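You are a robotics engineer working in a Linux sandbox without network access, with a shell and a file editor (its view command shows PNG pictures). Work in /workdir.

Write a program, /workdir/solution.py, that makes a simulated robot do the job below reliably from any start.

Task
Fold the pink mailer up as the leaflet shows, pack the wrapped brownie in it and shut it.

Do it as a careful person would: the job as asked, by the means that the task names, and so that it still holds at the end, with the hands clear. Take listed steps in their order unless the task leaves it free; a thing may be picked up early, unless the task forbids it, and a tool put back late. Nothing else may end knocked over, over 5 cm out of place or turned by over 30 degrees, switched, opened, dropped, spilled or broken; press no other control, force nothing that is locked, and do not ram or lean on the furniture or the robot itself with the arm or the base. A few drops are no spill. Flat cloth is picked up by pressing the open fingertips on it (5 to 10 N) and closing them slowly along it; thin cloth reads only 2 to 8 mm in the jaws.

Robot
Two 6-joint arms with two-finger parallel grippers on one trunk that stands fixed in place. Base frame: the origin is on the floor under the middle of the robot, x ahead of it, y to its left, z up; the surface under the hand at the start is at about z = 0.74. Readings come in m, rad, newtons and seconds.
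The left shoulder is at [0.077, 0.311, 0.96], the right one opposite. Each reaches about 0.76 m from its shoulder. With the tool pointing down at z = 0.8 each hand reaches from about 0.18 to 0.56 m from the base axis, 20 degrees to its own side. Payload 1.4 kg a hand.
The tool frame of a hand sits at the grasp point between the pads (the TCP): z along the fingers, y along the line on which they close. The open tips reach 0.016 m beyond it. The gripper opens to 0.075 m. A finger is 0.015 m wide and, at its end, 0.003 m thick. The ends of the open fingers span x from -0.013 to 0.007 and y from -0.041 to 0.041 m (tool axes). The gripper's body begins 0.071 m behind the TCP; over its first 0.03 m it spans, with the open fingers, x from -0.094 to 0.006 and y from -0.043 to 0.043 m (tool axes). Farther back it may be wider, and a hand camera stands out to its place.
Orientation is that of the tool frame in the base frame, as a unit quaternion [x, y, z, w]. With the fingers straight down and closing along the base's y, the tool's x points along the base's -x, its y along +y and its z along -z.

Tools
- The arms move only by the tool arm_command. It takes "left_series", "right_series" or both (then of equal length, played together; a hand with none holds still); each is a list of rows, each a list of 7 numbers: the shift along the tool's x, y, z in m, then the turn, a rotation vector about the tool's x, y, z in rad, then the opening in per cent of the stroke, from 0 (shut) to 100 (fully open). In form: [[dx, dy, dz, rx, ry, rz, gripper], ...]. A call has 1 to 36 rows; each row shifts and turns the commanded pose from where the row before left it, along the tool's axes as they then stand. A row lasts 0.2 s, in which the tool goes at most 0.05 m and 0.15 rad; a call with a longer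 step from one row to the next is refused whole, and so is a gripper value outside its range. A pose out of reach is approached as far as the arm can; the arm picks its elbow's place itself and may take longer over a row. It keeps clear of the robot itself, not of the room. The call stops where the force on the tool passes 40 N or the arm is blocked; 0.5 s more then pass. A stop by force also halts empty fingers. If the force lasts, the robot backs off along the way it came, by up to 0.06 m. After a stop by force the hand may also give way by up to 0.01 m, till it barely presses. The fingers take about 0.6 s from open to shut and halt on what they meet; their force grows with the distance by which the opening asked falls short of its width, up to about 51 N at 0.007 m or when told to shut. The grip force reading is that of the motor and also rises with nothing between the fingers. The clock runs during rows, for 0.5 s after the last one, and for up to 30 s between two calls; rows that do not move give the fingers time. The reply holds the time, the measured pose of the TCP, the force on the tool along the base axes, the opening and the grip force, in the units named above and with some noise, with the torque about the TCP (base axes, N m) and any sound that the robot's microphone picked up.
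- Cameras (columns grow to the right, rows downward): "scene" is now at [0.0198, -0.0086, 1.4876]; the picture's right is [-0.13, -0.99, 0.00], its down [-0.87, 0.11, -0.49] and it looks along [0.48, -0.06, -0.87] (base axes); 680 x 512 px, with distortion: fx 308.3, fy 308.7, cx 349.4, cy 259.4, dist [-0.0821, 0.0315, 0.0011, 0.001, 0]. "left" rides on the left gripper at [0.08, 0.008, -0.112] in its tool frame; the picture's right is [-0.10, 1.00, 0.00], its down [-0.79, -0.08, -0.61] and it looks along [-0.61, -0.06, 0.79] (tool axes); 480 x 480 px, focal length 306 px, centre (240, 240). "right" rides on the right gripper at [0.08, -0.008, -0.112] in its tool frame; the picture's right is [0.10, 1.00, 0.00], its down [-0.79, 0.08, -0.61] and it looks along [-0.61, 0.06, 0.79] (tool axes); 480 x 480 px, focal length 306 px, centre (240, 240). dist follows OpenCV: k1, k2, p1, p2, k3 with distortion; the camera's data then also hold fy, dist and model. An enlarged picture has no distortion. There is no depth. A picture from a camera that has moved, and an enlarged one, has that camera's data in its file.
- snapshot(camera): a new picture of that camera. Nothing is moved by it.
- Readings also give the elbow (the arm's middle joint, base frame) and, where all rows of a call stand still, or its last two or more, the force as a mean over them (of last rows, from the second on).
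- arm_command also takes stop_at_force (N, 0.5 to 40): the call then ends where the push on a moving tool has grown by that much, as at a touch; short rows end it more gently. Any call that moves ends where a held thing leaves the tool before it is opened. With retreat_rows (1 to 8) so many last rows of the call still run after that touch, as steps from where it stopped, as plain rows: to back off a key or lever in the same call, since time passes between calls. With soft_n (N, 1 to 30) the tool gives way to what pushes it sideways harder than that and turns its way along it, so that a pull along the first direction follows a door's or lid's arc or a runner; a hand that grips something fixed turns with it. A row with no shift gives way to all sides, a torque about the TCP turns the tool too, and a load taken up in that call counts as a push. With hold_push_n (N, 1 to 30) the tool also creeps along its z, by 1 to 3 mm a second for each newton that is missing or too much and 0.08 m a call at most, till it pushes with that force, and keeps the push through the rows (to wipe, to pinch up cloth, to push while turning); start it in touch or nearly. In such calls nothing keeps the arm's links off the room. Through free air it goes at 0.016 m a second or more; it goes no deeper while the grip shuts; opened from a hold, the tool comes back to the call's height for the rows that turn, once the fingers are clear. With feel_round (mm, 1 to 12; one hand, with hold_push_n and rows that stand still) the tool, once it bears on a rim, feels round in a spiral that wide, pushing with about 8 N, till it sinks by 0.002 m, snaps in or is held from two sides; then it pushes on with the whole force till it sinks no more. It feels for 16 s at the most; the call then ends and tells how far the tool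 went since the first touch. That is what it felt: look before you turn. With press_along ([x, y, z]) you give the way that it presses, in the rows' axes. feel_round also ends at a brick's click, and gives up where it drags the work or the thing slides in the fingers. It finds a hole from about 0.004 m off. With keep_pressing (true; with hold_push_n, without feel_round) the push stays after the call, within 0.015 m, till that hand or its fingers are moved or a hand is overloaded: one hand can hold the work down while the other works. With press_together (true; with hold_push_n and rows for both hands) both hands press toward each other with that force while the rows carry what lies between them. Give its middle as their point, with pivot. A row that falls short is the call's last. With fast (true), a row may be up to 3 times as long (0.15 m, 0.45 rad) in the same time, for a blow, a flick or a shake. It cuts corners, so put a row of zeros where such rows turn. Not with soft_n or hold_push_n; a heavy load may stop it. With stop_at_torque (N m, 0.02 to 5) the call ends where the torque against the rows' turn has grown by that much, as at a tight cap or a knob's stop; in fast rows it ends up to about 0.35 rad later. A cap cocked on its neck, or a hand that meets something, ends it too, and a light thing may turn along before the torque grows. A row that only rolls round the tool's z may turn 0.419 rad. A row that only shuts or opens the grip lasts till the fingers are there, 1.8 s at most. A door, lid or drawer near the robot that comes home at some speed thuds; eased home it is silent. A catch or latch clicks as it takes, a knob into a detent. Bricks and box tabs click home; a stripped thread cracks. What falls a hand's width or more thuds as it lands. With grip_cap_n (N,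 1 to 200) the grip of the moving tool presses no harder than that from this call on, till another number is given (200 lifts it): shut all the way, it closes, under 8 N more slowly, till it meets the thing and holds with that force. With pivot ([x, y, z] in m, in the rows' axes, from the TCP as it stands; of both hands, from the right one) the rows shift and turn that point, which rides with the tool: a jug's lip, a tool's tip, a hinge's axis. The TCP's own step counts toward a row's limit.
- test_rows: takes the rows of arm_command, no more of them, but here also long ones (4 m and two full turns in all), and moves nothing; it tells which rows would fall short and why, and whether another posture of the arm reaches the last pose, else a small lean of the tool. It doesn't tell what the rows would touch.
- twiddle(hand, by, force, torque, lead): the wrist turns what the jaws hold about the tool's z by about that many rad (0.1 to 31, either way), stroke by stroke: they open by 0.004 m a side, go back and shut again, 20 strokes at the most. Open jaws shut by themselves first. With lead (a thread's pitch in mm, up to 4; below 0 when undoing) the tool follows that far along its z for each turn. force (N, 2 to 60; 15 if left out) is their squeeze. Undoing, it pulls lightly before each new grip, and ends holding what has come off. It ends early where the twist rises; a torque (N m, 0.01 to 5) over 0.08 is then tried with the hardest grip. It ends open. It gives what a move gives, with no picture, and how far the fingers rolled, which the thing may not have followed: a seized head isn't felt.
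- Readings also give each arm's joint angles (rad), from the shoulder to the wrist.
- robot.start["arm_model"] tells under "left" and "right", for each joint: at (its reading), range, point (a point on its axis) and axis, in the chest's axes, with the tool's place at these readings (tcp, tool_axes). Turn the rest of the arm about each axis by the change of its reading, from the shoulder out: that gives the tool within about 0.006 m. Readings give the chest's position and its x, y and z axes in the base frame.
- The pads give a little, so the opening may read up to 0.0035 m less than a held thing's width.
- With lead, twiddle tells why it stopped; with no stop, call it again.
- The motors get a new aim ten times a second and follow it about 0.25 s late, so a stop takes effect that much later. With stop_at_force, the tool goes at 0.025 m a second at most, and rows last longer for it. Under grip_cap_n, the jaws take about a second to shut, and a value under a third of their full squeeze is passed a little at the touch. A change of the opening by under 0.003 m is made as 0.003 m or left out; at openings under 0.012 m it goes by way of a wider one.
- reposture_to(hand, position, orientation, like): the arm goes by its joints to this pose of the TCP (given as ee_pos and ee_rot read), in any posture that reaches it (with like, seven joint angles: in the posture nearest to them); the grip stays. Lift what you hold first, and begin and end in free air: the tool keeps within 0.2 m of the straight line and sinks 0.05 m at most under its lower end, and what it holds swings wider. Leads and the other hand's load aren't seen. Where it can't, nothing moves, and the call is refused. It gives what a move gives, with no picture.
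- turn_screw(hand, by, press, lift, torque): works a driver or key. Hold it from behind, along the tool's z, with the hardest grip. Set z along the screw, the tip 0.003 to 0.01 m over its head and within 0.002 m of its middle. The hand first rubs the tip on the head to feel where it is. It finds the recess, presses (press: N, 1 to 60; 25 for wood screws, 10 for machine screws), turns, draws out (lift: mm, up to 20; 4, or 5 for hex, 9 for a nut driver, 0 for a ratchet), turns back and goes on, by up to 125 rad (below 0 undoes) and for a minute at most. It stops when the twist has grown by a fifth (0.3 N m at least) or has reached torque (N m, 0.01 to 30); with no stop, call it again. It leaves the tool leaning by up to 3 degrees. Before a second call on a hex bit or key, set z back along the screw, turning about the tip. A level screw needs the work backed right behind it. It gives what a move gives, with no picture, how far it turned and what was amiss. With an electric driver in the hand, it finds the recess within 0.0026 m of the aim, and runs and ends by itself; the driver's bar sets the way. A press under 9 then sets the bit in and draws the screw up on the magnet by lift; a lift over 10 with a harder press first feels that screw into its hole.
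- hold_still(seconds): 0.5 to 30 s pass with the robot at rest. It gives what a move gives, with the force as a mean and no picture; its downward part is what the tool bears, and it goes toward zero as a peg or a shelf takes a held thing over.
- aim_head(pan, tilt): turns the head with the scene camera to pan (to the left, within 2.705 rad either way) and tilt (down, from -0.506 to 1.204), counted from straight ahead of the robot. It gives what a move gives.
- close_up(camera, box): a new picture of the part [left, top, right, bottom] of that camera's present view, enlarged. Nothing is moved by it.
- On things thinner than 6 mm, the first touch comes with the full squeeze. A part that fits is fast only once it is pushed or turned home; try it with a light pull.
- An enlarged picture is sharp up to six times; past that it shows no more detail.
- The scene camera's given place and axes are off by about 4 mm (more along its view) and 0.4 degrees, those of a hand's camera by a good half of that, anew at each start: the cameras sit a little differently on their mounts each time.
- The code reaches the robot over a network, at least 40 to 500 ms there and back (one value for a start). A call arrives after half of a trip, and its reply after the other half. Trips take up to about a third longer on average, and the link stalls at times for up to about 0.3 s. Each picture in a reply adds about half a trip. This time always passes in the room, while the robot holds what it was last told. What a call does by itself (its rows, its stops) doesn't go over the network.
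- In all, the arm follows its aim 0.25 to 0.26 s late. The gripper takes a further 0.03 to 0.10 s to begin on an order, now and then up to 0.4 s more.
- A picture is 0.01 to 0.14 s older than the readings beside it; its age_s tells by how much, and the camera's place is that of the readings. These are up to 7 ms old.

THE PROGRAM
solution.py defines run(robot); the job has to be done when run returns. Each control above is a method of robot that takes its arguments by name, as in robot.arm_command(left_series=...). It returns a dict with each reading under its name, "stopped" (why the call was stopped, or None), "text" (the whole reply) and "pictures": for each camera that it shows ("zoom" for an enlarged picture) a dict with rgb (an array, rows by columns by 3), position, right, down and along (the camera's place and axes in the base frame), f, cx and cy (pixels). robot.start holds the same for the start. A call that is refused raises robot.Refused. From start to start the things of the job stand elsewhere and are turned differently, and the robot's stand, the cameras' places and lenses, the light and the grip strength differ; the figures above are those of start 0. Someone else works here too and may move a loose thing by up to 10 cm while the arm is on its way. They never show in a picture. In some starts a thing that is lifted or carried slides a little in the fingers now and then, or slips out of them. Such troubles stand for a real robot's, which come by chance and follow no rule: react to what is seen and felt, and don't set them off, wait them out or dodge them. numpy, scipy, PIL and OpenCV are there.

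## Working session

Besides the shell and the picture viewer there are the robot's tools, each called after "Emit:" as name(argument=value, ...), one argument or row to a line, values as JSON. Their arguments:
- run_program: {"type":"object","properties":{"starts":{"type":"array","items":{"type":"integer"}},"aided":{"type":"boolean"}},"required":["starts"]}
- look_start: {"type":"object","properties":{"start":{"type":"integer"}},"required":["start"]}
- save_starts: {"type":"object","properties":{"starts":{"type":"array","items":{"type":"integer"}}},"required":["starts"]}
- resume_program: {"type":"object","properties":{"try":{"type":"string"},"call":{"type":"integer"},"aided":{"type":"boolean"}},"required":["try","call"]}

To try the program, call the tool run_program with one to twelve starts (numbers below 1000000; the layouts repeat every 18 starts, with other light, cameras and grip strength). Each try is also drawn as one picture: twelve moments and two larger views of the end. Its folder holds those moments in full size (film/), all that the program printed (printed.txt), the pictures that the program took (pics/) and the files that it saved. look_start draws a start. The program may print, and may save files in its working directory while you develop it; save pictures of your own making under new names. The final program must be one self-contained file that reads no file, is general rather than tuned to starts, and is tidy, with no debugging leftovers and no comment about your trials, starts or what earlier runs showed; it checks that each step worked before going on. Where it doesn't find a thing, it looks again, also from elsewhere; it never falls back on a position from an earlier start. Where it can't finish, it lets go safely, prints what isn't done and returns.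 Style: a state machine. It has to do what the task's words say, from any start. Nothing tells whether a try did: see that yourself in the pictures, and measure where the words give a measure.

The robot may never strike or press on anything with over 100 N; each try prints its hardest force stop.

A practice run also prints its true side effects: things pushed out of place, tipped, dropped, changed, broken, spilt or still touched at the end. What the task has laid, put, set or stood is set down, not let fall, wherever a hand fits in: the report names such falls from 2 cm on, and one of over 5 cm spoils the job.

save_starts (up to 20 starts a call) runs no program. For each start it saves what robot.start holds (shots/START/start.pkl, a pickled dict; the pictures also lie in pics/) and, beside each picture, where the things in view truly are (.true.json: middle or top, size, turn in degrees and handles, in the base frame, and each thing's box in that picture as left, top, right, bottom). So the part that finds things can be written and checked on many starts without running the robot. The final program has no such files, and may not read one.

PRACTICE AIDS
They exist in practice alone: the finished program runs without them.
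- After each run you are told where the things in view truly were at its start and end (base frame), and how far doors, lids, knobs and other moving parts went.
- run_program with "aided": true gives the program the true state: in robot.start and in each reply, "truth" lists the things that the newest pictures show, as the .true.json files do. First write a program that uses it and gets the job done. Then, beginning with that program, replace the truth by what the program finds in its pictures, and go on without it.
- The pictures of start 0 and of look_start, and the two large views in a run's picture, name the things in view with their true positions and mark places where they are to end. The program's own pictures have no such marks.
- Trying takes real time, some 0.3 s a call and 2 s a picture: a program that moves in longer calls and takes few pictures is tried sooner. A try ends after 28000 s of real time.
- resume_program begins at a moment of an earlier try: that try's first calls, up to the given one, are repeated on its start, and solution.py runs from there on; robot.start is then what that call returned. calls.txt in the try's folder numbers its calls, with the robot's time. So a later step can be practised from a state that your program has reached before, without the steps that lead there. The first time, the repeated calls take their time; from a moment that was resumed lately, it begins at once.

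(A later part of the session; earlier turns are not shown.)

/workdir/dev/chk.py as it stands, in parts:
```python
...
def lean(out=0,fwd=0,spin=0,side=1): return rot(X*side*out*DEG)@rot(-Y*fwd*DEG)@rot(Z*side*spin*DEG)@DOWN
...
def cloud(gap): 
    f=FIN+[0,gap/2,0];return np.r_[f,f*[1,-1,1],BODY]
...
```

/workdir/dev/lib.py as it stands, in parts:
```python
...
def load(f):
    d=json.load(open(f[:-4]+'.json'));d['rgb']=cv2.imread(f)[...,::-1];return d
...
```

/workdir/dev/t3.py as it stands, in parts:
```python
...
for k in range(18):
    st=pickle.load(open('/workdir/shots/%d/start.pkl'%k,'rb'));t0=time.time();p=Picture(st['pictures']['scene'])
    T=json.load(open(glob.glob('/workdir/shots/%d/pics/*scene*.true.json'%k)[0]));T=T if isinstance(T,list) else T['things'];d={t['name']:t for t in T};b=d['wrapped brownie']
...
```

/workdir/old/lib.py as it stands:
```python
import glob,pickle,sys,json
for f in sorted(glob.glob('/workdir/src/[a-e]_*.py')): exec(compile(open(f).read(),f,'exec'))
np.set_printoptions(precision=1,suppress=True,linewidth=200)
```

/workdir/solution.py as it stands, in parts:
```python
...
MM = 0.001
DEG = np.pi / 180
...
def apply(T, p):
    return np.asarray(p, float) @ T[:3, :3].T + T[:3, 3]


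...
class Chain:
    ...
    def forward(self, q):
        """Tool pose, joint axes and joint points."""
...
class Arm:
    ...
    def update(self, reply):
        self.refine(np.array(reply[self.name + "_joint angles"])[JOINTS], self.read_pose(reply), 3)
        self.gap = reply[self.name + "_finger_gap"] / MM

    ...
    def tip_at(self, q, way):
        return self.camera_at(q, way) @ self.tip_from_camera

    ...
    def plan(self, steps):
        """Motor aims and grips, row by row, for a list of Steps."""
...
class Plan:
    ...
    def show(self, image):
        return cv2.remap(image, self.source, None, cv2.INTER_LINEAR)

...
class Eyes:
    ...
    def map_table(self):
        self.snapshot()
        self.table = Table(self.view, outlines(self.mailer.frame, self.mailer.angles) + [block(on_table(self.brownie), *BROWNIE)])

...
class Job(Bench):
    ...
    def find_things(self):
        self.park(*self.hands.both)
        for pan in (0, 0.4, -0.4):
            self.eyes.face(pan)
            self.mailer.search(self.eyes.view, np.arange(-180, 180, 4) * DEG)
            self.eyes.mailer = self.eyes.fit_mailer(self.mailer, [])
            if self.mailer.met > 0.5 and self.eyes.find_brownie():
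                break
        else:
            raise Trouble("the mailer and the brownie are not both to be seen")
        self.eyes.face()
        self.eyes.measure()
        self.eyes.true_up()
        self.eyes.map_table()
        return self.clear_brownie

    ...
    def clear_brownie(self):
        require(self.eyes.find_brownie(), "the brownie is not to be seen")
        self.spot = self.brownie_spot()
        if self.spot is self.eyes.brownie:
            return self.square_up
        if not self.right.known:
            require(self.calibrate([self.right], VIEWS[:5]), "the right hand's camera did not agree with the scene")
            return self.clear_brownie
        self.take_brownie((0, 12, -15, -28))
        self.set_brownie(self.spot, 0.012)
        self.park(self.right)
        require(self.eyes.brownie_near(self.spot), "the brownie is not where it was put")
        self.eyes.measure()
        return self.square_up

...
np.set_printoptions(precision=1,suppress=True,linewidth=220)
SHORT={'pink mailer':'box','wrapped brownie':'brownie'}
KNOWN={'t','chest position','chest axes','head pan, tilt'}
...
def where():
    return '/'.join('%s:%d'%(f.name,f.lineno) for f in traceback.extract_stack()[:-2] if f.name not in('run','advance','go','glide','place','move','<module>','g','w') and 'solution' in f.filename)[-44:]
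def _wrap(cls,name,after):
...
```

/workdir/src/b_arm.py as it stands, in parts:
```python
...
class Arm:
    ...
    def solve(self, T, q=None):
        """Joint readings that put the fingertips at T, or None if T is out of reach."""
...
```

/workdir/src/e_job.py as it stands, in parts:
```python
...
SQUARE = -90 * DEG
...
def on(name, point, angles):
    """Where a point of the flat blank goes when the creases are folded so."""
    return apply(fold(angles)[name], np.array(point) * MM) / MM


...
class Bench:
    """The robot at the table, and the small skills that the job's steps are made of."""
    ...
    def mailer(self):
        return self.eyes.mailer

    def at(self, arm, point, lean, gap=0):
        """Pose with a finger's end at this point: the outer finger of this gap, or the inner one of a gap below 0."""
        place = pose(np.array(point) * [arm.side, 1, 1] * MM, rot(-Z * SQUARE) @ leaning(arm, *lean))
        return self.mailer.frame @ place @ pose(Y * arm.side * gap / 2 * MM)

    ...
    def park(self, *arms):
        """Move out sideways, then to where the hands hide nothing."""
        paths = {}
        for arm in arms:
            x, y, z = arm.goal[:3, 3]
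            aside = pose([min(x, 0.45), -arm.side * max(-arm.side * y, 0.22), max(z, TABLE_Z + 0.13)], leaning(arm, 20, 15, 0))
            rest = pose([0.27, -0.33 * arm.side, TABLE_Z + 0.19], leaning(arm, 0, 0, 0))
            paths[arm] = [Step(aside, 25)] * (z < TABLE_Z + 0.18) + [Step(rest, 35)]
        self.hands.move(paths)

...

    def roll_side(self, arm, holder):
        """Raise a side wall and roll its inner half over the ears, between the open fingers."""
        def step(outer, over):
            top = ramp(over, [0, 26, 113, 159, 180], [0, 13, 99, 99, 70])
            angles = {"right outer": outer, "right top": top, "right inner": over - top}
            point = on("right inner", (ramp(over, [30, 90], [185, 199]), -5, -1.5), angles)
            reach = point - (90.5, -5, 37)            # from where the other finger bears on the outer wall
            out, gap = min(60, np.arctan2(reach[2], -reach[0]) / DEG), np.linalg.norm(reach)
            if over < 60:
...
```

```bash
cd /workdir && cat dev/dry.py dev/chk.py dev/lib.py; ls shots/5 shots/5/pics; python3 -c "
import pickle;s=pickle.load(open('shots/5/start.pkl','rb'));print(s.keys());print(s['text'][:1500])"
```

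```text
"""offline dry run of solution.py from a checkpoint: IK, joint margins, plate, hand-hand clearance"""
import sys,glob,pickle,os,traceback
exec(open('/workdir/dev/chk.py').read().split("if __name__")[0])
G={'__name__':'sol'};exec(open('/workdir/solution.py').read(),G)
f=sorted(glob.glob('/workdir/state/%s*.pkl'%sys.argv[1]),key=os.path.getmtime)[-1];d=pickle.load(open(f,'rb'))
def restore(robot,cls):
    job=cls.__new__(cls);job.__dict__.update(d['job']);spy=G['Spy'].__new__(G['Spy']);spy.__dict__.update(r=None,said={},n=d['n'],truth=d['truth'],t=0)
    H=G['Hands'].__new__(G['Hands']);arms=[]
    for a,c in zip(d['arms'],d['chains']):
        A=G['Arm'].__new__(G['Arm']);A.__dict__.update(a);A.chain=G['Chain'].__new__(G['Chain']);A.chain.__dict__.update(c);arms.append(A)
    H.left,H.right=arms;H.both=tuple(arms);H.robot=spy;job.hands=H;job.robot=spy;job.left,job.right=arms;J[0]=job;H.reply={'text':'','right_finger_force':0,'left_finger_force':0};return job,'x'
def body(a,q,g):
    P=apply(a.tip_at(q,0),cloud(g*.75)[::3]*MM)*1000;_,ax,pt=a.chain.forward(q);pt=pt*1000;c=[]
    for t in np.linspace(0,1,8):c.append([*(pt[2]+(pt[3]-pt[2])*t),35])
    for t in(0,18,34):c.append([*(pt[4]-a.side*ax[4]*t),33])
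    c.append([*((pt[3]+pt[4])/2),35]);return np.r_[np.c_[P,np.zeros(len(P))],c]
N=[0];J=[None];G['tips']={}
def move(H,paths,**k):
    N[0]+=1;tr={}
    for a,steps in paths.items():
        q=a.q;ma=a.motor_aim;tp=G['tips'][a]=[];a.motor_aim=lambda q,w,f:(tp.append(a.tip_at(q,w)),ma(q,w,f))[1];rows=a.plan(steps);del a.motor_aim;L=[]
        for T,g in rows:
            for _ in range(4):q=q+np.linalg.lstsq(a.chain.jacobian(q),gap6(a.chain.forward(q)[0],T),rcond=None)[0]
            L.append((q,g))
        L=[(a.solve(T,q) if a.solve(T,q) is not None else q,g) for T,(q,g) in zip(tp,L)]
        tr[a]=L;a.q=a.planned;a.gap=a.grip*.00075
    n=max(map(len,tr.values()));hh=pl=tb=999;jm=(9,0)
    for k in list(range(0,n,2))+[n-1]:
        S=[tr[a][min(k,len(tr[a])-1)] if a in tr else (a.q,a.grip) for a in H.both];A,B=[body(a,*x) for a,x in zip(H.both,S)]
        hh=min(hh,(np.linalg.norm(A[:,None,:3]-B[None,:,:3],axis=2)-A[:,None,3]-B[None,:,3]).min())
        for W in(A,B):pl=min(pl,np.hypot(np.maximum(W[:,0]-150,0),np.maximum(np.maximum(W[:,2]-900,800-W[:,2]),0))[W[:,3]==0].min())
        for a,(q,g) in zip(H.both,S):
            m=np.minimum(q-a.chain.low,a.chain.high-q);jm=min(jm,(m.min(),a.name[0]+str(m.argmin()+1)))
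    cd=(99,)
    if 'expect' in J[0].__dict__:
        Bi=inv(J[0].box)
        for a in tr:
            for k,(q,g) in enumerate(tr[a]):
                C=cloud(g*.75)[::2];C=C[C[:,2]<-22];T=Bi@G['tips'][a][k]
                for nm,v in dist(apply(T,C*MM)*1000,J[0].expect).items():cd=min(cd,(round(v.min()),nm,a.name[0],k,len(tr[a]),tuple(C[v.argmin()].round().astype(int).tolist())))
                Lk=body(a,q,g)[-12:];Lk[:,:3]=apply(T@inv(a.chain.forward(q)[0]@pose(TIP)),Lk[:,:3]*MM)*1000
                for nm,v in dist(Lk[:,:3],J[0].expect).items():cd=min(cd,(round((v-Lk[:,3]).min()-5),nm,a.name[0],k,len(tr[a]),('link',)))
    w=(str(cd) if cd[0]<2 else '')+('hand%.0f '%hh if hh<28 else '')+('plate%.0f '%pl if pl<20 else '')+('J%s:%.2f'%jm[::-1] if jm[0]<.1 else '')
    if w:print('move',N[0],'line',[x.lineno for x in traceback.extract_stack()[-4:-1]],w)
G['restore']=restore;G['save']=lambda *a:None;G['Hands'].move=move;G['Hands'].place=G['Hands'].glide;G['Hands'].anchor=lambda *a:None;G['Arm'].learn=lambda s:None
for k in('shot','say','sayf','sync'):setattr(G['Exp'],k,lambda *a,**k:None)
G['print']=print if len(sys.argv)>2 else lambda *a,**k:None
G['run'](None);print('dry ok',N[0],'moves')
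exec(open('/workdir/dev/lib.py').read())
from scipy.spatial import ConvexHull,cKDTree
from scipy.ndimage import distance_transform_edt as edt
DOWN=facing(-Z,-X)
def lean(out=0,fwd=0,spin=0,side=1): return rot(X*side*out*DEG)@rot(-Y*fwd*DEG)@rot(Z*side*spin*DEG)@DOWN
st=pickle.load(open('/workdir/shots/5/start.pkl','rb'))
ARM={1:Arm('right',st),-1:Arm('left',st)}
def surf(V,h):
    V=np.array(V,float);out=[]
    for s in ConvexHull(V).simplices:
        a,b,c=V[s];n=int(max(np.linalg.norm(b-a),np.linalg.norm(c-a),np.linalg.norm(c-b))/h)+1
        out+=[a+(b-a)*i/n+(c-a)*j/n for i in range(n+1) for j in range(n+1-i)]
    out=np.array(out);_,k=np.unique(np.round(out/h*1.3),axis=0,return_index=True);return np.r_[V,out[k]]
def bx(x,y,z): return list(itertools.product(x,y,z))
FP=[[(5.5,0,0),(-7,0,0),(5.5,2.7,0),(-7,2.7,0),(5.5,0,-15),(-19,0,-15),(5.5,5.5,-15),(-19,3,-15),(-5,5.5,-15)],
    [(5.5,0,-15),(-19,0,-15),(5.5,5.5,-15),(-19,3,-15),(-5,5.5,-15),(5.5,0,-40),(-42,0,-40),(5.5,14,-40),(-42,5,-40),(-15,14,-40)],
    [(5.5,0,-40),(-42,0,-40),(5.5,14,-40),(-42,5,-40),(-15,14,-40),(5.5,0,-72),(-95,0,-66),(-95,0,-72),(5.5,27,-72),(-95,27,-72)],bx((-95,5.5),(0,27),(-72,-87))]
cyl=[(-44+30*np.cos(a),30*np.sin(a),z) for a in np.arange(12)*np.pi/6 for z in(-100,-195)]
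BP=[bx((-94,6),(-46,46),(-87,-102)),cyl,bx((-100,-70),(-20,20),(-100,-130)),bx((-15,75),(-6,6),(-135,-146)),bx((72,102),(-20,20),(-122,-158))]
FIN=np.concatenate([surf(p,h) for p,h in zip(FP,(2.5,4,7,9))]);BODY=np.concatenate([surf(p,10) for p in BP])
def cloud(gap): 
    f=FIN+[0,gap/2,0];return np.r_[f,f*[1,-1,1],BODY]
SDF={}
for n,(_,_,_,o) in PANELS.items():
    m=np.zeros((900,900),np.uint8);cv2.fillPoly(m,[np.int32((np.array(o)+450)*16)],1,shift=4);SDF[n]=edt(1-m).astype(np.float32)
def dist(P,angles,names=NAMES):
    M=fold(angles);out={}
    for n in names:
        q=apply(inv(M[n]),P*MM)*1000;ij=np.clip(np.round(q[:,:2]+450).astype(int),0,899)
        out[n]=np.hypot(SDF[n][ij[:,1],ij[:,0]],q[:,2]-1.5)-1.5
    return out
BOX=on_table([.36,0,-np.pi/2])
def setbox(x,y=0,yaw=-90):
    global BOX;BOX=on_table([x,y,yaw*DEG])
def tipT(p,o,side,at=(0,0,0)):
    """pose in box frame; p=(u,v,w) given for right hand; at = point of hand (mm, tip frame, y mirrored)"""
    return pose(np.array([p[0]*side,p[1],p[2]])*MM,rot(Z*np.pi/2)@lean(*o,side))@pose(-np.array(at)*[1,side,1]*MM)
QL={}
def ik(side,T):
    a=ARM[side];q=a.solve(BOX@T,QL.get(side))
    if q is None:q=a.solve(BOX@T)
    if q is not None:QL[side]=q
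    return q
def links(side,q):
    _,ax,pt=ARM[side].chain.forward(q);B=inv(BOX);pt=apply(B,pt)*1000;ax=ax@BOX[:3,:3];c=[]
    for t in np.linspace(0,1,8):c.append([*(pt[2]+(pt[3]-pt[2])*t),35])
    for t in np.linspace(0,1,8):c.append([*(pt[1]+(pt[2]-pt[1])*t),40])
    for t in(0,18,34):c.append([*(pt[4]-side*ax[4]*t),33])
    c.append([*((pt[3]+pt[4])/2),35]);return np.array(c)
def check(side,T,gap,angles,skip=10,other=None):
    C=cloud(gap);P=apply(T,C*MM)*1000;far=C[:,2]<-skip;q=ik(side,T)
    d=dist(P,angles);res=sorted((v[far].min(),n,-C[far][v[far].argmin(),2]) for n,v in d.items())
    s=' '.join('%s:%.0f@%.0f'%(n.replace('right ','R').replace('left ','L'),v,z) for v,n,z in res[:3] if v<12)+' tab%.0f'%P[far,2].min()
    if q is None:return 'NOIK '+s
    ch=ARM[side].chain;m=np.minimum(q-ch.low,ch.high-q);s='J%d:%.2f '%(m.argmin()+1,m.min())+s
    Lk=links(side,q);lk=min((v-Lk[:,3]).min() for v in dist(Lk[:,:3],angles).values())
    if lk<15:s+=' link%.0f'%lk
    W=apply(BOX,P*MM);pl=np.hypot(np.maximum(W[:,0]-.15,0),np.maximum(np.maximum(W[:,2]-.9,.80-W[:,2]),0)).min()*1000
    if pl<40:s+=' plate%.0f'%pl
    if other is not None:
        T2,g2=other;q2=ik(-side,T2);A=np.r_[np.c_[P[::3],np.zeros(len(P[::3]))],Lk];P2=apply(T2,cloud(g2)[::3]*MM)*1000;B=np.c_[P2,np.zeros(len(P2))]
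        if q2 is not None:B=np.r_[B,links(-side,q2)]
        s+=' hand%.0f'%(np.linalg.norm(A[:,None,:3]-B[None,:,:3],axis=2)-A[:,None,3]-B[None,:,3]).min()
    return s
def on(name,p,angles,side=1):
    """box point (mm, as for right side) of blank point p on the panel"""
    return apply(fold(angles)[name],np.array(p)*MM)*1000
def draw(items,angles,views=((20,35),(90,5),(0,5)),sc=1.0,W=420,Hh=360):
    ims=[];M=fold(angles)
    for az,el in views:
        R=rot(X*(90-el)*DEG).T@rot(-Z*az*DEG);im=np.full((Hh,W,3),255,np.uint8);polys=[]
        for n,(_,_,_,o) in PANELS.items():polys.append((apply(M[n],np.c_[o,np.full(len(o),1.5)]*MM)*1000,(190,170,240)))
        for T,g in items:
            for V in [np.array(p)+[0,g/2,0] for p in FP]+[(np.array(p)+[0,g/2,0])*[1,-1,1] for p in FP]+BP:
                V=apply(T,np.array(V,float)*MM)*1000;c=V@R.T;polys.append((V[ConvexHull(c[:,:2]).vertices],(150,150,150)))
        for V,col in sorted(polys,key=lambda p:(p[0]@R.T)[:,2].mean()):
            c=np.int32((V@R.T)[:,:2]*[sc,-sc]+[W/2,Hh*.72]);o=im.copy();cv2.fillPoly(o,[c],col);im=cv2.addWeighted(im,.4,o,.6,0);cv2.polylines(im,[c],True,(0,0,0),1)
        ims.append(im)
    return np.hstack(ims)
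if __name__=='__main__':
    setbox(.36)
    for (o,sp),(o2,sp2),d in[((0,0),(0,0),143),((15,0),(15,0),63),((30,0),(0,0),63),((45,0),(0,0),20),((0,90),(0,90),228),((30,90),(30,90),62),((30,0),(30,90),-8)]:
        print(check(1,tipT((d-30,0,44),(o2,0,sp2),1),0,{},other=(tipT((30,0,44),(o,0,sp),-1),0)))
    for o,x in[((0,0,45),.214),((0,0,90),.228),((30,15,90),.243),((30,30,90),.253),((50,30,90),.262),((30,0,0),.264),((30,0,0),.171)]:
        print(o,check(1,tipT((50,x*1000-360,1),o,1),0,{}))
import pickle,glob,json,time
for f in sorted(glob.glob('/workdir/src/[a-f]_*.py')):exec(open(f).read())
np.set_printoptions(precision=1,suppress=True,linewidth=220)
def load(f):
    d=json.load(open(f[:-4]+'.json'));d['rgb']=cv2.imread(f)[...,::-1];return d
def overlay(p,m):
    im=p.rgb[...,::-1].copy();im[p.free==0]//=2;im[p.free==0,0]+=60
    for o in outlines(m.frame,m.angles):cv2.polylines(im,[np.int32(p.project(o)*16)],True,(0,255,0),1,cv2.LINE_AA,4)
    return im
shots/5:
pics
start.pkl

shots/5/pics:
000_left.json
000_left.png
000_left.true.json
000_right.json
000_right.png
000_right.true.json
000_scene.json
000_scene.png
000_scene.true.json
dict_keys(['stopped', 'text', 't', 'left_ee_pos', 'left_ee_rot', 'left_force', 'left_wrist_torque', 'left_finger_gap', 'left_finger_force', 'left_joint angles', 'left_elbow', 'right_ee_pos', 'right_ee_rot', 'right_force', 'right_wrist_torque', 'right_finger_gap', 'right_finger_force', 'right_joint angles', 'right_elbow', 'chest position', 'chest axes', 'head pan, tilt', 'pictures', 'arm_model'])
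t: 0.0
left_ee_pos: [0.3208, 0.1038, 0.949]
left_ee_rot: [0.006, 1.0, 0.007, 0.009]
left_force: [-0.5, 0.6, -0.3]
left_wrist_torque: [0.0, -0.03, -0.05]
left_finger_gap: 0.075
left_finger_force: 0.1
left_joint angles: [0.581, 0.346, 0.0, 1.538, 1.251, 1.592, 0.569]
left_elbow: [0.1522, 0.2398, 1.2079]
right_ee_pos: [0.288, -0.5645, 0.9516]
right_ee_rot: [0.009, 1.0, -0.008, 0.008]
right_force: [-0.6, -0.2, -0.6]
right_wrist_torque: [-0.03, 0.03, -0.04]
right_finger_gap: 0.075
right_finger_force: 0.0
right_joint angles: [-0.771, 0.4, 0.0, 1.454, 1.267, 1.573, -0.754]
right_elbow: [0.1478, -0.386, 1.2031]
chest position: [0.0001, 0.0001, 0.9601]
chest axes: [[1.0, -0.0004, 0.0], [0.0004, 1.0, 0.0], [0.0, 0.0, 1.0]]
head pan, tilt: [-0.342, 1.105]
```

```bash
cd /workdir && sed -i 's/paths\[arm\] = \[Step(aside, 25)\] \* (z < TABLE_Z + 0.18) + \[Step(rest, 35)\]/paths[arm] = [Step(aside, 25), Step(rest, 35)] if z < TABLE_Z + 0.18 else [Step(rest, 35)]/' src/e_job.py && cat > dev/dry.py <<'EOF'
"""offline dry run of src on saved starts: IK, joint margins, plate, hand-hand clearance.  dry.py start... [-v] [-f]"""
import sys,glob,pickle,os,traceback
exec(open('/workdir/dev/chk.py').read().split("if __name__")[0].replace('def on(','def on_(').replace('def lean(','def lean_(').replace('*lean(','*lean_('))
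G={'__name__':'sol'};exec(compile(''.join(open(f).read() for f in sorted(glob.glob('/workdir/src/[a-f]_*.py'))),'solution.py','exec'),G)
FAST='-f' in sys.argv;VERB='-v' in sys.argv
def body(a,q,g):
    P=apply(a.tip_at(q,0),cloud(g)[::3]*MM)*1000;_,ax,pt=a.chain.forward(q);pt=pt*1000;c=[]
    for t in np.linspace(0,1,8):c.append([*(pt[2]+(pt[3]-pt[2])*t),35])
    for t in(0,18,34):c.append([*(pt[4]-a.side*ax[4]*t),33])
    c.append([*((pt[3]+pt[4])/2),35]);return np.r_[np.c_[P,np.zeros(len(P))],c]
def where():return '/'.join('%s:%d'%(f.name,f.lineno) for f in traceback.extract_stack()[:-2] if f.name not in('run','advance','go','glide','place','move','<module>') and 'solution' in f.filename)[-50:]
N=[0,0];J=[None]
def move(H,paths):
    N[0]+=1;tr={}
    for a,steps in paths.items():
        ma=a.motor_aim;L=[];a.motor_aim=lambda q,w,f:(L.append(q),ma(q,w,f))[1]
        try:rows=a.plan(steps)
        finally:del a.motor_aim
        tr[a]=[(q,g) for q,(_,g) in zip(L,rows)];a.q=a.planned;a.gap=a.grip if a.grip>3 and a.grip!=38 else a.gap
    n=max(map(len,tr.values()));N[1]+=n;hh=pl=tb=999;jm=(9,0)
    if FAST:return
    for k in list(range(0,n,2))+[n-1]:
        S=[tr[a][min(k,len(tr[a])-1)] if a in tr else (a.q,a.grip) for a in H.both];A,B=[body(a,*x) for a,x in zip(H.both,S)]
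        hh=min(hh,(np.linalg.norm(A[:,None,:3]-B[None,:,:3],axis=2)-A[:,None,3]-B[None,:,3]).min())
        for W in(A,B):pl=min(pl,np.hypot(np.maximum(W[:,0]-150,0),np.maximum(np.maximum(W[:,2]-900,800-W[:,2]),0))[W[:,3]==0].min());tb=min(tb,(W[:,2]-W[:,3]).min()-740)
        for a,(q,g) in zip(H.both,S):
            m=np.minimum(q-a.chain.low,a.chain.high-q);jm=min(jm,(m.min(),a.name[0]+str(m.argmin()+1)))
    w=('hand%.0f '%hh if hh<25 else '')+('plate%.0f '%pl if pl<15 else '')+('table%.0f '%tb if tb<-6 else '')+('J%s:%.2f'%jm[::-1] if jm[0]<.08 else '')
    if w:print('  ',where(),w)
def grip(H,a,op,force=200):
    a.grip=op;w=where();a.gap=op
    if op==38:a.gap=52
    if op==0:a.gap=9.5 if 'lock' in w else 6.5 if 'squeeze' in w else 2.6
    if 'lock' in w:H.clicks+=1
def measure(E,expected=None,spread=0):
    E.mailer.angles.update(expected or {})
    if 'roll_side' in where():pass
    return 0
class R:
    Refused=KeyError
def near(E,x,half=0):E.brownie=np.array(x);return True
G['Hands'].move=move;G['Hands'].grip=grip;G['Hands'].place=G['Hands'].glide;G['Hands'].anchor=lambda *a:None;G['Arm'].learn=lambda s:None
E=G['Eyes'];E.measure=measure;E.find_brownie=lambda E:True;E.brownie_near=near;E.snapshot=lambda E:None
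def cal(J,arms,views):
    for a in arms:a.known=len(views)
    return True
G['Bench'].calibrate=cal
for s in [int(a) for a in sys.argv[1:] if a[0]!='-']:
    r=R();r.start=pickle.load(open('/workdir/shots/%d/start.pkl'%s,'rb'));N[:]=0,0
    T=json.load(open('/workdir/shots/%d/pics/000_scene.true.json'%s));T={t['name']:t for t in (T if isinstance(T,list) else T['things'])}
    j=G['Job'](r);j.park(*j.hands.both);e=j.eyes;e.view=G['Picture'](r.start['pictures']['scene']);m,b=T['pink mailer'],T['wrapped brownie']
    e.mailer.x=np.r_[m['centre'][:2],m['yaw']*DEG];e.brownie=np.r_[b['centre'][:2],b['yaw']*DEG];e.map_table()
    if not FAST or True:e.table.clear|=cv2.dilate(e.table.plan.show(1-e.view.free),np.ones((15,15)))>0
    print('start',s,m['centre'],m['yaw'],b['centre'],b['yaw']);j.state=j.clear_brownie
    try:
        while j.state:
            n=j.state.__name__;j.state=j.state()
            if VERB or n in('clear_brownie','square_up'):print('  ',n,N,e.mailer.x*[1e3,1e3,1/DEG],e.brownie*[1e3,1e3,1/DEG])
    except G['Trouble'] as t:print('  TROUBLE',t,[(f.name,f.lineno) for f in traceback.extract_tb(sys.exc_info()[2]) if 'solution' in f.filename])
EOF
time python3 dev/dry.py 5 -v
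```

```text
start 5 [0.341, 0.004, 0.741] -85.0 [0.446, -0.252, 0.754] -179.0
   clear_brownie [1, 8] [341.   4. -85.] [ 446. -252. -179.]
   clear_brownie [9, 90] [341.   4. -85.] [ 520. -210.  -90.]
   square_up [14, 137] [340.   0. -90.] [ 520. -210.  -90.]
  TROUBLE the left hand cannot reach [0.5 0.1 0.8] [('lift_wing', 1281), ('scoop', 1036), ('go', 904), ('plan', 227)]
real	0m25.319s
user	0m18.407s
sys	0m6.072s
```

```bash
cd /workdir && ls old old/*/ | head -60; grep -n "scoop" -r old/*.py | head -20
```

```text
old:
a_base.py
b_arm.py
c_see.py
d_mailer.py
dry.py
e.py
e_front.py
exp_base.py
hook.py
lib.py
state

old/state/:
back_101_257.3_237891865.pkl
back_103_262.1_238024575.pkl
back_96_254.9_238792990.pkl
back_98_258.0_238972969.pkl
cal_44_129.5_234929139.pkl
cal_45_129.9_234375170.pkl
earsR_182_461.8_241565751.pkl
earsR_184_471.1_241780772.pkl
ears_173_438.7_240548506.pkl
f1_109_284.0_239144128.pkl
f1_110_284.5_238997169.pkl
f1_111_284.9_238820227.pkl
fe_107_279.8_239682748.pkl
fe_112_290.9_239867869.pkl
fe_113_293.4_240040758.pkl
hand_front.pk
hand_front2.pk
hand_side.pk
hand_side2.pk
heldR_47_137.6_235746207.pkl
held_50_141.7_234936590.pkl
holdW_47_137.7_237578881.pkl
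nudged_175_447.4_241234452.pkl
openL_201_514.2_242357822.pkl
packed_253_646.2_243411548.pkl
packed_266_674.2_245738463.pkl
packed_268_676.2_245017098.pkl
parked_223_561.5_242626686.pkl
parked_227_568.2_242891578.pkl
pinchL_158_400.4_240496216.pkl
pinchR_128_322.1_239729034.pkl
pinchR_135_338.3_240185153.pkl
pinchR_136_343.4_240313572.pkl
pressedL_213_532.5_242384712.pkl
rolled_192_499.3_242039958.pkl
rolled_193_501.2_242209784.pkl
sideL_196_505.1_242051056.pkl
sideL_197_494.2_241619937.pkl
sideL_197_507.4_242220205.pkl
sideL_199_501.3_241827794.pkl
sideR_190_478.4_241286860.pkl
sides_240_610.4_242695702.pkl
sides_244_616.7_242955682.pkl
sides_253_637.1_245573463.pkl
stop_285_718.7_244269472.pkl
stop_304_754.8_245882594.pkl
old/exp_base.py:71:def scoop(s,a,name,u,v,F=6,Ft=1.1,top=30):
```

```bash
cd /workdir && sed -n 1,140p old/exp_base.py | cut -c1-260
```

```text
DOWN=facing(-Z,-X)
def lean(out=0,fwd=0,spin=0,side=1):
    """tool leaning: body toward own side by out, toward robot by fwd; spin turns camera toward own side"""
    return rot(X*side*out*DEG)@rot(-Y*fwd*DEG)@rot(Z*side*spin*DEG)@DOWN
class Exp:
    def __init__(s,robot):
        s.robot=Spy(robot);s.hands=Hands(s.robot);s.left,s.right=s.hands.both;s.k=0
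    def park(s,*arms):
        s.hands.move({a:[Step(shifted(a.goal,Z*max(0,.9-a.goal[2,3])),.03),Step(pose([.27,-.33*a.side,.93],DOWN),.04)] for a in arms})
    def look(s,cam):
        p=Picture(s.robot.snapshot(camera=cam)['pictures'][cam])
        if cam!='scene':a=getattr(s,cam);a.refine(a.q,p.pose@inv(a.mount),30);p.pose=a.camera
        return p
    def shot(s,name,half=.2,at=(0,0,.04)):
        P=s.scene;c=P.project(apply(s.box,at));w=half*P.f[0]/np.linalg.norm(s.box[:3,3]-P.pose[:3,3])
        r=s.robot.close_up(camera='scene',box=[float(c[0]-w),float(c[1]-.75*w),float(c[0]+w),float(c[1]+.75*w)])
        s.k+=1;im=r['pictures']['zoom']['rgb'][...,::-1].copy();cv2.putText(im,name,(5,25),0,.8,(0,255,0),2);cv2.imwrite('s%03d.png'%s.k,im)
    def find(s):
        s.park(s.left,s.right);p=s.look('scene');x,sc=find_blank(p)
        x,n,nv=fit_rim(p,lambda x:inv(on_table(x))@p.pose,x,[.02,.02,.1],reach=(8,5,3,3));s.box=on_table(x);print('blank',x*[1000,1000,1/DEG],'%.2f'%sc,n,nv);p.rgb=None;s.scene_d=p.__dict__
    @property
    def scene(s):
        p=Picture.__new__(Picture);p.__dict__.update(s.scene_d);return p
    def calibrate(s,at=None,arms=None):
        for a in arms or (s.right,s.left):
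            views=[];ends=[[],[]];sd=a.side
            for u,v,h,o,f,sp in[(70,-20,150,10,10,0),(60,20,90,0,0,70),(30,-60,80,10,-15,10),(90,30,70,45,0,0),(40,-70,110,35,35,-20),(-10,0,90,25,0,90),(110,-60,70,50,-10,40),(20,40,100,15,30,30),(0,-50,70,5,0,0),(120,0,90,20,0,-40)]:
                T=(s.box if at is None else at)@pose(np.array([u*sd,v,h])*MM,lean(o,f,sp,sd).T.T);T[:3,:3]=lean(o,f,sp,sd)
                if a.solve(T) is None:print('unreach',u,v);continue
                s.hands.glide({a:[Step(T,.025,100),Step()]});p=s.look(a.name);C=inv(s.box)@p.pose
                place=lambda x:pose(C[:3,3]+x[:3],rot(x[3:])@C[:3,:3])
                x,n,nv=fit_rim(p,place,np.zeros(6),[.01]*3+[.1]*3,hand_mask())
                if n>60 and n>.7*nv:views.append((a.q,a.way,s.box@place(x)));res=a.calibrate(views)
                for e,sg in zip(ends,(-1,1)):
                    c=finger_end(p,p.project(TIP_CORNER*[1,sg,1],a.mount))
                    if c is not None:e.append(c)
            cs=np.array([np.median(e,0) for e in ends]);r=least_squares(lambda x:(p.project(TIP_CORNER*[[1,-1,1],[1,1,1]]+x,a.mount)-cs).ravel(),np.zeros(3))
            a.tip_from_camera=inv(a.mount)@pose(TIP+r.x);a.goal=a.tip
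            print('res',res.std(0)*1000,'tips',[len(e) for e in ends],r.x*1000,'tool',a.terms[12:18]*1000,'off',a.terms[6:12]*1000,'base',a.terms[:6]*1000)
            s.park(a)
    def B(s,u,v,w,R): return s.box@pose(np.array([u,v,w])*MM,rot(Z*np.pi/2)@R)
    def say(s,tag,*arms,box=False):
        print(tag,s.robot.n,*['%s %s miss %s F %s g%.1f'%(a.name[0],apply(inv(s.box),a.tip[:3,3])*1000,s.box[:3,:3].T@(a.tip[:3,3]-a.goal[:3,3])*1000,a.force,a.gap*1000) for a in arms],s.robot.ang().split('|')[1] if not box else s.robot.ang())
    def hold(s,a,u,v,R,g=0,F=10):
        s.hands.move({a:[Step(s.B(u,v,110,R),.03,g)]});s.hands.place({a:[Step(s.B(u,v,12,R),.015)]});s.hands.move({a:[Step(s.B(u,v,2,R),.004),Step(push=-F*Z,rows=2)]})
    def F(s,a,u,v,w,R,g=100,which=None):
        """pose with the lower finger's end at u,v,w"""
        k=-a.side if which is None else which
        return s.B(u,v,w,R)@pose([0,-k*g*.000375,0])
    def sayf(s,tag,a,which=None,box=False):
        k=-a.side if which is None else which
        p=apply(inv(s.box)@a.tip,[0,k*a.gap/2,0])*1000;m=s.box[:3,:3].T@(a.tip[:3,3]-a.goal[:3,3])*1000
        print(tag,s.robot.n,p,'miss',m,'g%.1f'%(a.gap*1000),s.robot.ang().split('|')[1] if not box else s.robot.ang())
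    def at(s,a,p,o,gap=0,x=0):
        """pose with the outer finger's end at box point p (given for the right side)"""
        return s.box@pose(np.array([p[0]*a.side,p[1],p[2]])*MM,rot(Z*np.pi/2)@lean(*o,a.side))@pose([-x*MM,a.side*gap*MM/2,0])
    def vec(s,a,f): return s.box[:3,:3]@(np.array(f,float)*[a.side,1,1])
    def press(s,a,p,o,F=15,g=0,up=80):
        H=s.hands;p=np.array([*p,3.]);H.move({a:[Step(s.at(a,p+Z*up,o),.03,g)]});H.glide({a:[Step(s.at(a,p+Z*8,o),.015)]});H.move({a:[Step(s.at(a,p,o),.004),Step(push=-F*Z,rows=2)]})
    def lift(s,a,d=(0,0,80)):
        s.hands.move({a:[Step(rows=1),Step(shifted(a.goal,s.vec(a,d)*MM),.02)]})
    def sync(s):
        b=s.robot.truth['box'];T=pose([b['centre'][0],b['centre'][1],TABLE_Z],rot(Z*b['yaw']*DEG))
        if not hasattr(s,'off'):s.off=s.box@inv(pose([.341,.004,TABLE_Z],rot(Z*-85*DEG)))
        s.box=s.off@T
    def A(s,n): return s.robot.truth[n]['now']
def on(name,p,angles): return apply(fold(angles)[name],np.array(p)*MM)*1000
def way(name,d,angles): return fold(angles)[name][:3,:3]@np.array(d,float)
I=np.interp
def scoop(s,a,name,u,v,F=6,Ft=1.1,top=30):
    H=s.hands;o=(10,0,0);n=a.name+' '+name
    H.move({a:[Step(s.at(a,(u+7,v,50),o,75),.03,100)]});H.place({a:[Step(s.at(a,(u+6,v,7),o,75),.012)]})
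    H.move({a:[Step(s.at(a,(u+6,v,0),o,75),.003,push=-2*Z,rows=3),Step(s.at(a,(u-2,v,0),o,75),.003,push=s.vec(a,(-2,0,-2))),Step(s.at(a,(u,v,0.5),o,75),.003,push=s.vec(a,(-F,0,-1.5)),rows=3)]});s.sayf('in',a)
    def sc(t):
        an={'right '+name:t};return Step(s.at(a,on('right '+name,(u,v,.5),an),o,75),.01,push=s.vec(a,way('right '+name,(-F*I(t,[15,40],[1,.6]),0,Ft*min(1,t/10)),an)))
    H.move({a:[sc(t) for t in np.linspace(0,top,7)[1:]]});s.sayf('up',a)
    H.move({a:[Step(rows=2),Step(shifted(a.goal,s.vec(a,(15,0,10))*MM),.01)]})
    return s.A(n)
def pinch_front(s,a,u=40,t0=90):
    H=s.hands;o=(38,0,90);v0=-56.5-(t0<80)*12
    H.move({a:[Step(s.at(a,(u+50,v0,95),o),.025,100)]});H.glide({a:[Step(s.at(a,(u,v0,30),o),.015)]})
    H.move({a:[Step(s.at(a,(u,-56.5,30),o),.004,8,rows=6)]});H.place({a:[Step()]});H.move({a:[Step(grip=0,rows=3),Step(push=-6*Z,rows=2)]})
def unpinch(s,a,u=40):
    s.hands.move({a:[Step(grip=40,rows=3),Step(s.at(a,(u+55,-60,105),(38,0,90)),.02)]})
def ear(s,a,which,walls,top=165):
    H=s.hands;sv=1 if which=='back' else -1;n='right %s ear'%which
    def st(e,F=1.1,off=-4):
        an={**walls,n:e};o=(I(e,[90,135],[45,15]),I(e,[90,135],[30,45]),I(e,[90,135],[0,30])) if sv>0 else (I(e,[130,165],[60,65]),3,0)
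        return Step(s.at(a,on(n,(123,sv*78,off),an),o),.012,0,push=s.vec(a,way(n,(0,0,F),an)))
    e0=s.A(a.name+' %s ear'%which);k=st(e0-22,0);far=shifted(k.pose,s.vec(a,(50,0,25))*MM)
    H.move({a:[Step(shifted(far,s.vec(a,(20,-40*(sv>0),15))*MM),.025,0),Step(far,.02)]});H.glide({a:[k]})
    for T in(np.linspace(e0-22,90,9)[1:],np.linspace(90,top,7)[1:]):
        H.move({a:[st(e,off=I(e,[90,165],[-4,-1])) for e in T]});s.say(which,a)
    s.shot(which)
    H.move({a:[st(e,max(0,e-90)/70) for e in np.linspace(top,70,7)[1:]]});H.move({a:[Step(shifted(a.goal,s.vec(a,(70,0,30))*MM),.02)]});s.say('out',box=True)
def drag(s,x,y=0,yaw=-90,F=14,o=(45,5,0)):
    H=s.hands
    H.move({a:[Step(s.at(a,(175,-10,50),o),.03,0)] for a in H.both});H.glide({a:[Step(s.at(a,(142,-10,11),o),.015)] for a in H.both})
    H.move({a:[Step(s.at(a,(140,-10,3),o),.004),Step(push=-F*Z,rows=2)] for a in H.both})
    M=on_table([x,y,yaw*DEG]);P={}
    for a in H.both:
        T=M@inv(s.box)@a.goal;f=-F*Z+.38*F*unit(T[:3,3]-a.goal[:3,3]);P[a]=[Step(push=f,rows=2),Step(T,.008,push=f),Step(push=-F*Z,rows=2)]
    H.move(P);H.move({a:[Step(rows=2),Step(shifted(a.goal,s.vec(a,(.03,0,.05))),.02)] for a in H.both});s.sync();s.say('drag',box=True)
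def side_step(s,a,t,f,F=1):
    top=I(f,[0,26,113,159,180],[0,13,99,99,70]);an={'right outer':t,'right top':top,'right inner':f-top}
    C=on('right inner',(I(f,[30,90],[185,199]),-5,-1.5),an);O=np.array([90.5,-5,37])
    g=np.linalg.norm(C-O);l=min(60,np.degrees(np.arctan2(C[2]-O[2],O[0]-C[0])))
    if f<60:l=I(t,[0,45],[57,60]);g=I(t+f,[40,110],[0,58])
    if l<-4:l=-4;g=90.5+(60-C[2])*.07-C[0]
    C[2]=max(C[2],4);Fn=F*I(f,[10,25,90,150,165],[1.2,3,2.2,2.2,0])
    return Step(s.at(a,C,(l,I(t,[0,60],[0,30]),0),-g),.008,g/.75,push=s.vec(a,Fn*way('right inner',(0,0,1),an)*[I(f,[90,115],[1,0]),1,1]-Z*I(f,[105,120,150,162],[0,3,3,0])))
def side(s,a,b):
    H=s.hands;o=(57,0,0)
    H.move({a:[Step(s.at(a,(235,-25,40),o),.025,0)]})
    T0=b.goal;ax=s.box[:3,1]*-a.side
    H.glide({b:[Step(rows=2),Step(shifted(turn_about(apply(s.box,[-.088*a.side,0,0]),ax*7*DEG)@T0,.003*Z),.004,rows=4)],a:[Step(s.at(a,(228,-35,4),o),.01)]});s.say('tilt',box=True)
    H.move({a:[Step(s.at(a,(185,-25,4),o),.008)]})
    H.move({b:[Step(T0,.004,rows=4),Step(push=-5*Z,rows=2)]});s.say('down',box=True);s.sync()
    for P in([(t,8*min(1,t/15)) for t in range(0,91,10)]+[(90,f) for f in range(20,91,10)],[(90,f) for f in range(100,151,10)],[(90,f) for f in (156,162,168,174,180,180,180)]):
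        H.move({a:[side_step(s,a,*p) for p in P]});s.sayf('roll',a)
def pinch_ears(s,a):
    H=s.hands;t0=s.A('back');n='right back ear'
    def st(t,**k): return Step(s.at(a,on(n,(119,86,1.5),{'back':t,n:90}),(0,45-(92-t)*.7,0)),.006,**k)
    k=st(t0);H.move({a:[Step(k.pose@pose([0,0,-.06]),.025,50)]});H.glide({a:[Step(k.pose,.015)]})
    H.move({a:[Step(grip=0,rows=6)]},grip_cap_n=4);s.say('ear',a)
    H.move({a:[st(t,push=s.vec(a,(0,-.5,-1))) for t in np.linspace(t0,94,5)[1:]]});s.say('set',a)
    o=(0,42,0)
    H.move({a:[Step(grip=25,rows=4),Step(s.at(a,(85.2,15,19),o),.008),Step(rows=2),Step(grip=0,rows=6)]});s.say('both',a)
    H.move({a:[Step(shifted(a.tip,-.003*Z),.004,push=-3*Z,rows=3)]});s.say('drag',a)
    H.move({a:[Step(rows=3)]},grip_cap_n=200);s.say('firm',a);s.shot('ears')
def clear_wing(s,a):
    H=s.hands;o=(35,35,0)
    H.move({a:[Step(s.at(a,(130,0,130),o),.025,0),Step(s.at(a,(116,40,122),o),.02),Step(s.at(a,(114,88,120),o),.008,push=s.vec(a,(0,2,0)))]});s.say('wing',a)
    H.move({a:[Step(s.at(a,(130,30,122),o),.015),Step(s.at(a,(190,0,90),o),.025)]});s.say('wing',a)
def lock(s,a):
    H=s.hands
    H.move({a:[Step(grip=0,rows=6)]},grip_cap_n=200);s.sayf('pinch',a)
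    H.move({a:[Step(grip=26,rows=5),Step(a.tip@pose([0,0,-.075]))]});s.sync()
    o=(25,15,60)
```

```bash
cd /workdir && cat runs/024_start5/printed.txt | cut -c1-200 | head -50; ls runs/024_start5; python3 - <<'EOF'
exec(open('/workdir/dev/lib.py').read())
st=pickle.load(open('/workdir/shots/5/start.pkl','rb'))
class R: start=st
b=Bench(R);
for x0 in (.295,.32,.34):
  b.eyes.mailer.x=np.array([x0,0,SQUARE])
  for near in (0,10,15,20,30):
    print(x0,near,[b.left.solve(b.at(b.left,(133,180,h),(10,near,0),75)) is not None for h in (0,20,35,50,80)], b.left.solve(b.at(b.left,(126,180,0),(10,near,0),75)))
EOF
```

```text
restored /workdir/state/w1_77_194.4_237642863.pkl 0.0000
p1 87 l [-74.3 139.9  69. ] miss [1.7 0.3 0.1] F [-9.9 -3.1  3.7] g0.0 box [0.345, 0.004, 0.741] -87.0 0 | back=49.4 lid=1.5 LW=15.6
p2 93 l [-51.2  12.5  35.4] miss [-1.2 -7.1  3.4] F [ 7.5  2.2 15.8] g0.0  back=142.5 lid=2.1 RFE=1.4 RBE=-10.1 RT=1.9 LBE=-10.1 LW=15.2
p2 94 l [-51.9   8.9  30.5] miss [-1.9 -7.7  2.6] F [10.4  2.5 22. ] g0.0  back=146.7 lid=2.0 RFE=1.4 RBE=-20.0 RT=1.9 LBE=-20.0 LW=15.2
p2 95 l [-53.3   5.2  23.2] miss [-3.3 -8.6  0.3] F [10.9  3.4 29. ] g0.0  back=150.6 lid=2.0 RFE=1.4 RBE=-30.1 RT=1.9 LBE=-30.1 LW=15.2
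end 98 box [0.338, 0.005, 0.742] -85.0 0 | back=84.9 lid=1.3 RFE=1.1 RBE=-18.4 RT=1.3 LBE=-18.4 LW=15.2
== ckpt back call 98 t 258.0
in 105 [ 44.4 -97.4   6. ] miss [-0.1 16.6  5.6] g75.0 box [0.341, 0.004, 0.741] -84.0 0 | back=83.7 lid=1.1 RFE=1.0 RBE=-18.4 RT=0.9 LBE=-18.4 LW=15.2
up 106 [ 22.2 -59.1  38.8] miss [-21.   51.4  28.5] g75.0 box [0.341, 0.004, 0.741] -84.0 0 | back=83.7 lid=1.1 RFE=1.0 RBE=-18.4 RT=0.9? LBE=-18.4 LW=15.2
up 107 [ 29.  -60.7  43.4] miss [-14.5  45.6  21.2] g75.0 box [0.341, 0.004, 0.741] -84.0 0 | back=83.7 lid=1.1 RFE=1.0 RBE=-18.4 RT=0.9? LBE=-18.4 LW=15.2
up 108 [ 36.2 -62.7  52.1] miss [-7.7 31.9 12.2] g75.0 box [0.341, 0.004, 0.741] -84.0 0 | back=83.7 lid=1.1 RFE=1.0 RBE=-18.4 RT=0.9? LBE=-18.4 LW=15.2
end 110 box [0.341, 0.004, 0.741] -84.0 0 | back=83.7 lid=1.1 RFE=1.0 RBE=-18.4? RT=0.9 LBE=-18.4 LW=15.2
== ckpt f1 call 110 t 284.5
calls.txt
film
film.png
pics
printed.txt
s001.png
solution.py
0.295 0 [True, True, True, True, True] [0.4 1.1 1.1 0.9 1.4 0.4]
0.295 10 [True, True, True, True, True] [0.4 0.9 1.4 0.6 1.5 0.4]
0.295 15 [True, True, True, True, True] [0.4 0.8 1.6 0.4 1.5 0.4]
0.295 20 [True, True, True, True, True] [0.4 0.8 1.7 0.3 1.6 0.5]
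0.295 30 [True, True, True, True, True] [0.5 0.7 1.9 0.  1.7 0.5]
0.32 0 [True, True, True, True, True] [0.4 1.2 0.8 1.  1.4 0.4]
0.32 10 [True, True, True, True, True] [0.4 1.  1.3 0.7 1.5 0.4]
0.32 15 [True, True, True, True, True] [0.4 0.9 1.4 0.5 1.5 0.4]
0.32 20 [True, True, True, True, True] [0.4 0.8 1.6 0.4 1.6 0.4]
0.32 30 [True, True, True, True, True] [0.4 0.7 1.8 0.1 1.6 0.5]
0.34 0 [True, True, True, True, False] [0.3 1.4 0.5 1.2 1.4 0.3]
0.34 10 [True, True, True, True, True] [0.4 1.1 1.1 0.8 1.5 0.4]
0.34 15 [True, True, True, True, True] [0.4 1.  1.3 0.6 1.5 0.4]
0.34 20 [True, True, True, True, True] [0.4 0.9 1.4 0.4 1.5 0.4]
0.34 30 [True, True, True, True, True] [0.4 0.8 1.7 0.1 1.6 0.4]
```

```bash
cd /workdir && grep -l "w1" runs/*/solution.py | head; f=$(grep -l "'w1'" runs/*/solution.py | head -1); sed -n '/^def hold\|^def run\|^def w/,$p' $f | tail -60 | cut -c1-250; cat $(dirname $f)/printed.txt | cut -c1-200 | tail -30
```

```text
runs/017_start5/solution.py
runs/020_start5/solution.py
def way(name,d,angles): return fold(angles)[name][:3,:3]@np.array(d,float)
def run(robot):
    s,tag=restore(robot,Exp)
    L,R=s.left,s.right;H=s.hands;a=L
    s.press(R,(20,35),(25,0,0),25);s.say('hold',R,box=True)
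    o=(10,10,0);v=180
    H.move({a:[Step(s.at(a,(135,v,60),o,75),.03,100)]})
    H.place({a:[Step(s.at(a,(129.5,v,6),o,75),.015)]})
    H.move({a:[Step(s.at(a,(129,v,1),o,75),.003,push=-1*Z,rows=2)]});s.sayf('down',a)
    H.move({a:[Step(s.at(a,(124,v,1),o,75),.003,push=s.vec(a,(-6,0,-1.5)),rows=4)]});s.sayf('in',a,box=True)
    def st(t):
        k=min(1,t/6);an={'back':t,'lid':5*k,'right wing':6*k}
        return Step(s.at(a,on('right wing',(124,v,1),an),o,75),.002,push=s.vec(a,way('right wing',(-5,0,1.3*k),an)))
    t0=0
    for t in (1,3,6,10,15,20,25):
        H.move({a:[st(x) for x in np.linspace(t0,t,4)[1:]]});t0=t;s.sayf('arc',a)
    s.shot('a',.2,(-.05,.1,.02))
    H.move({a:[Step(rows=2),Step(shifted(a.goal,s.vec(a,(20,0,0))*MM),.005)]});s.sayf('off',a,box=True)
    save(s,'w1')
restored /workdir/state/cal_44_129.5_234929139.pkl 0.0000
hold 47 r [22.9 30.5 -3.4] miss [ 2.9 -4.5 -6.4] F [ 0.  -0.8 27.8] g0.0 box [0.341, 0.004, 0.741] -85.0 0 | 
down 53 [-130.9  179.5    1.1] miss [-2.  -0.4 -0.1] g74.8  
in 54 [-122.9  178.3    0.6] miss [ 1.  -1.9  0.1] g75.0 box [0.341, 0.004, 0.741] -85.0 0 | 
arc 55 [-122.5  178.5    2.4] miss [ 1.5 -1.5 -2.2] g75.0  LW=2.2
arc 56 [-122.4  178.4    8.4] miss [ 1.5 -1.  -4.1] g75.0  back=1.5 LW=6.4
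arc 57 [-121.1  176.8   23. ] miss [ 2.7 -0.9 -1. ] g75.0  back=4.7 lid=1.6 LW=14.1
arc 58 [-101.1  176.8   38.8] miss [22.2 -0.3  8.4] g75.0  
arc 59 [-92.7 176.   48.3] miss [30.3  1.5  8.5] g75.0  
arc 60 [-90.1 168.   58.8] miss [32.8 -1.6  9.6] g75.0  
arc 61 [-88.6 164.6  69.3] miss [34.2 -0.4 10.7] g75.0  
off 63 [-142.6  162.9   61.7] miss [ 1.2 -0.7 -1.1] g75.0 box [0.341, 0.004, 0.741] -85.0 0 | 
== ckpt w1 call 63 t 169.7
```

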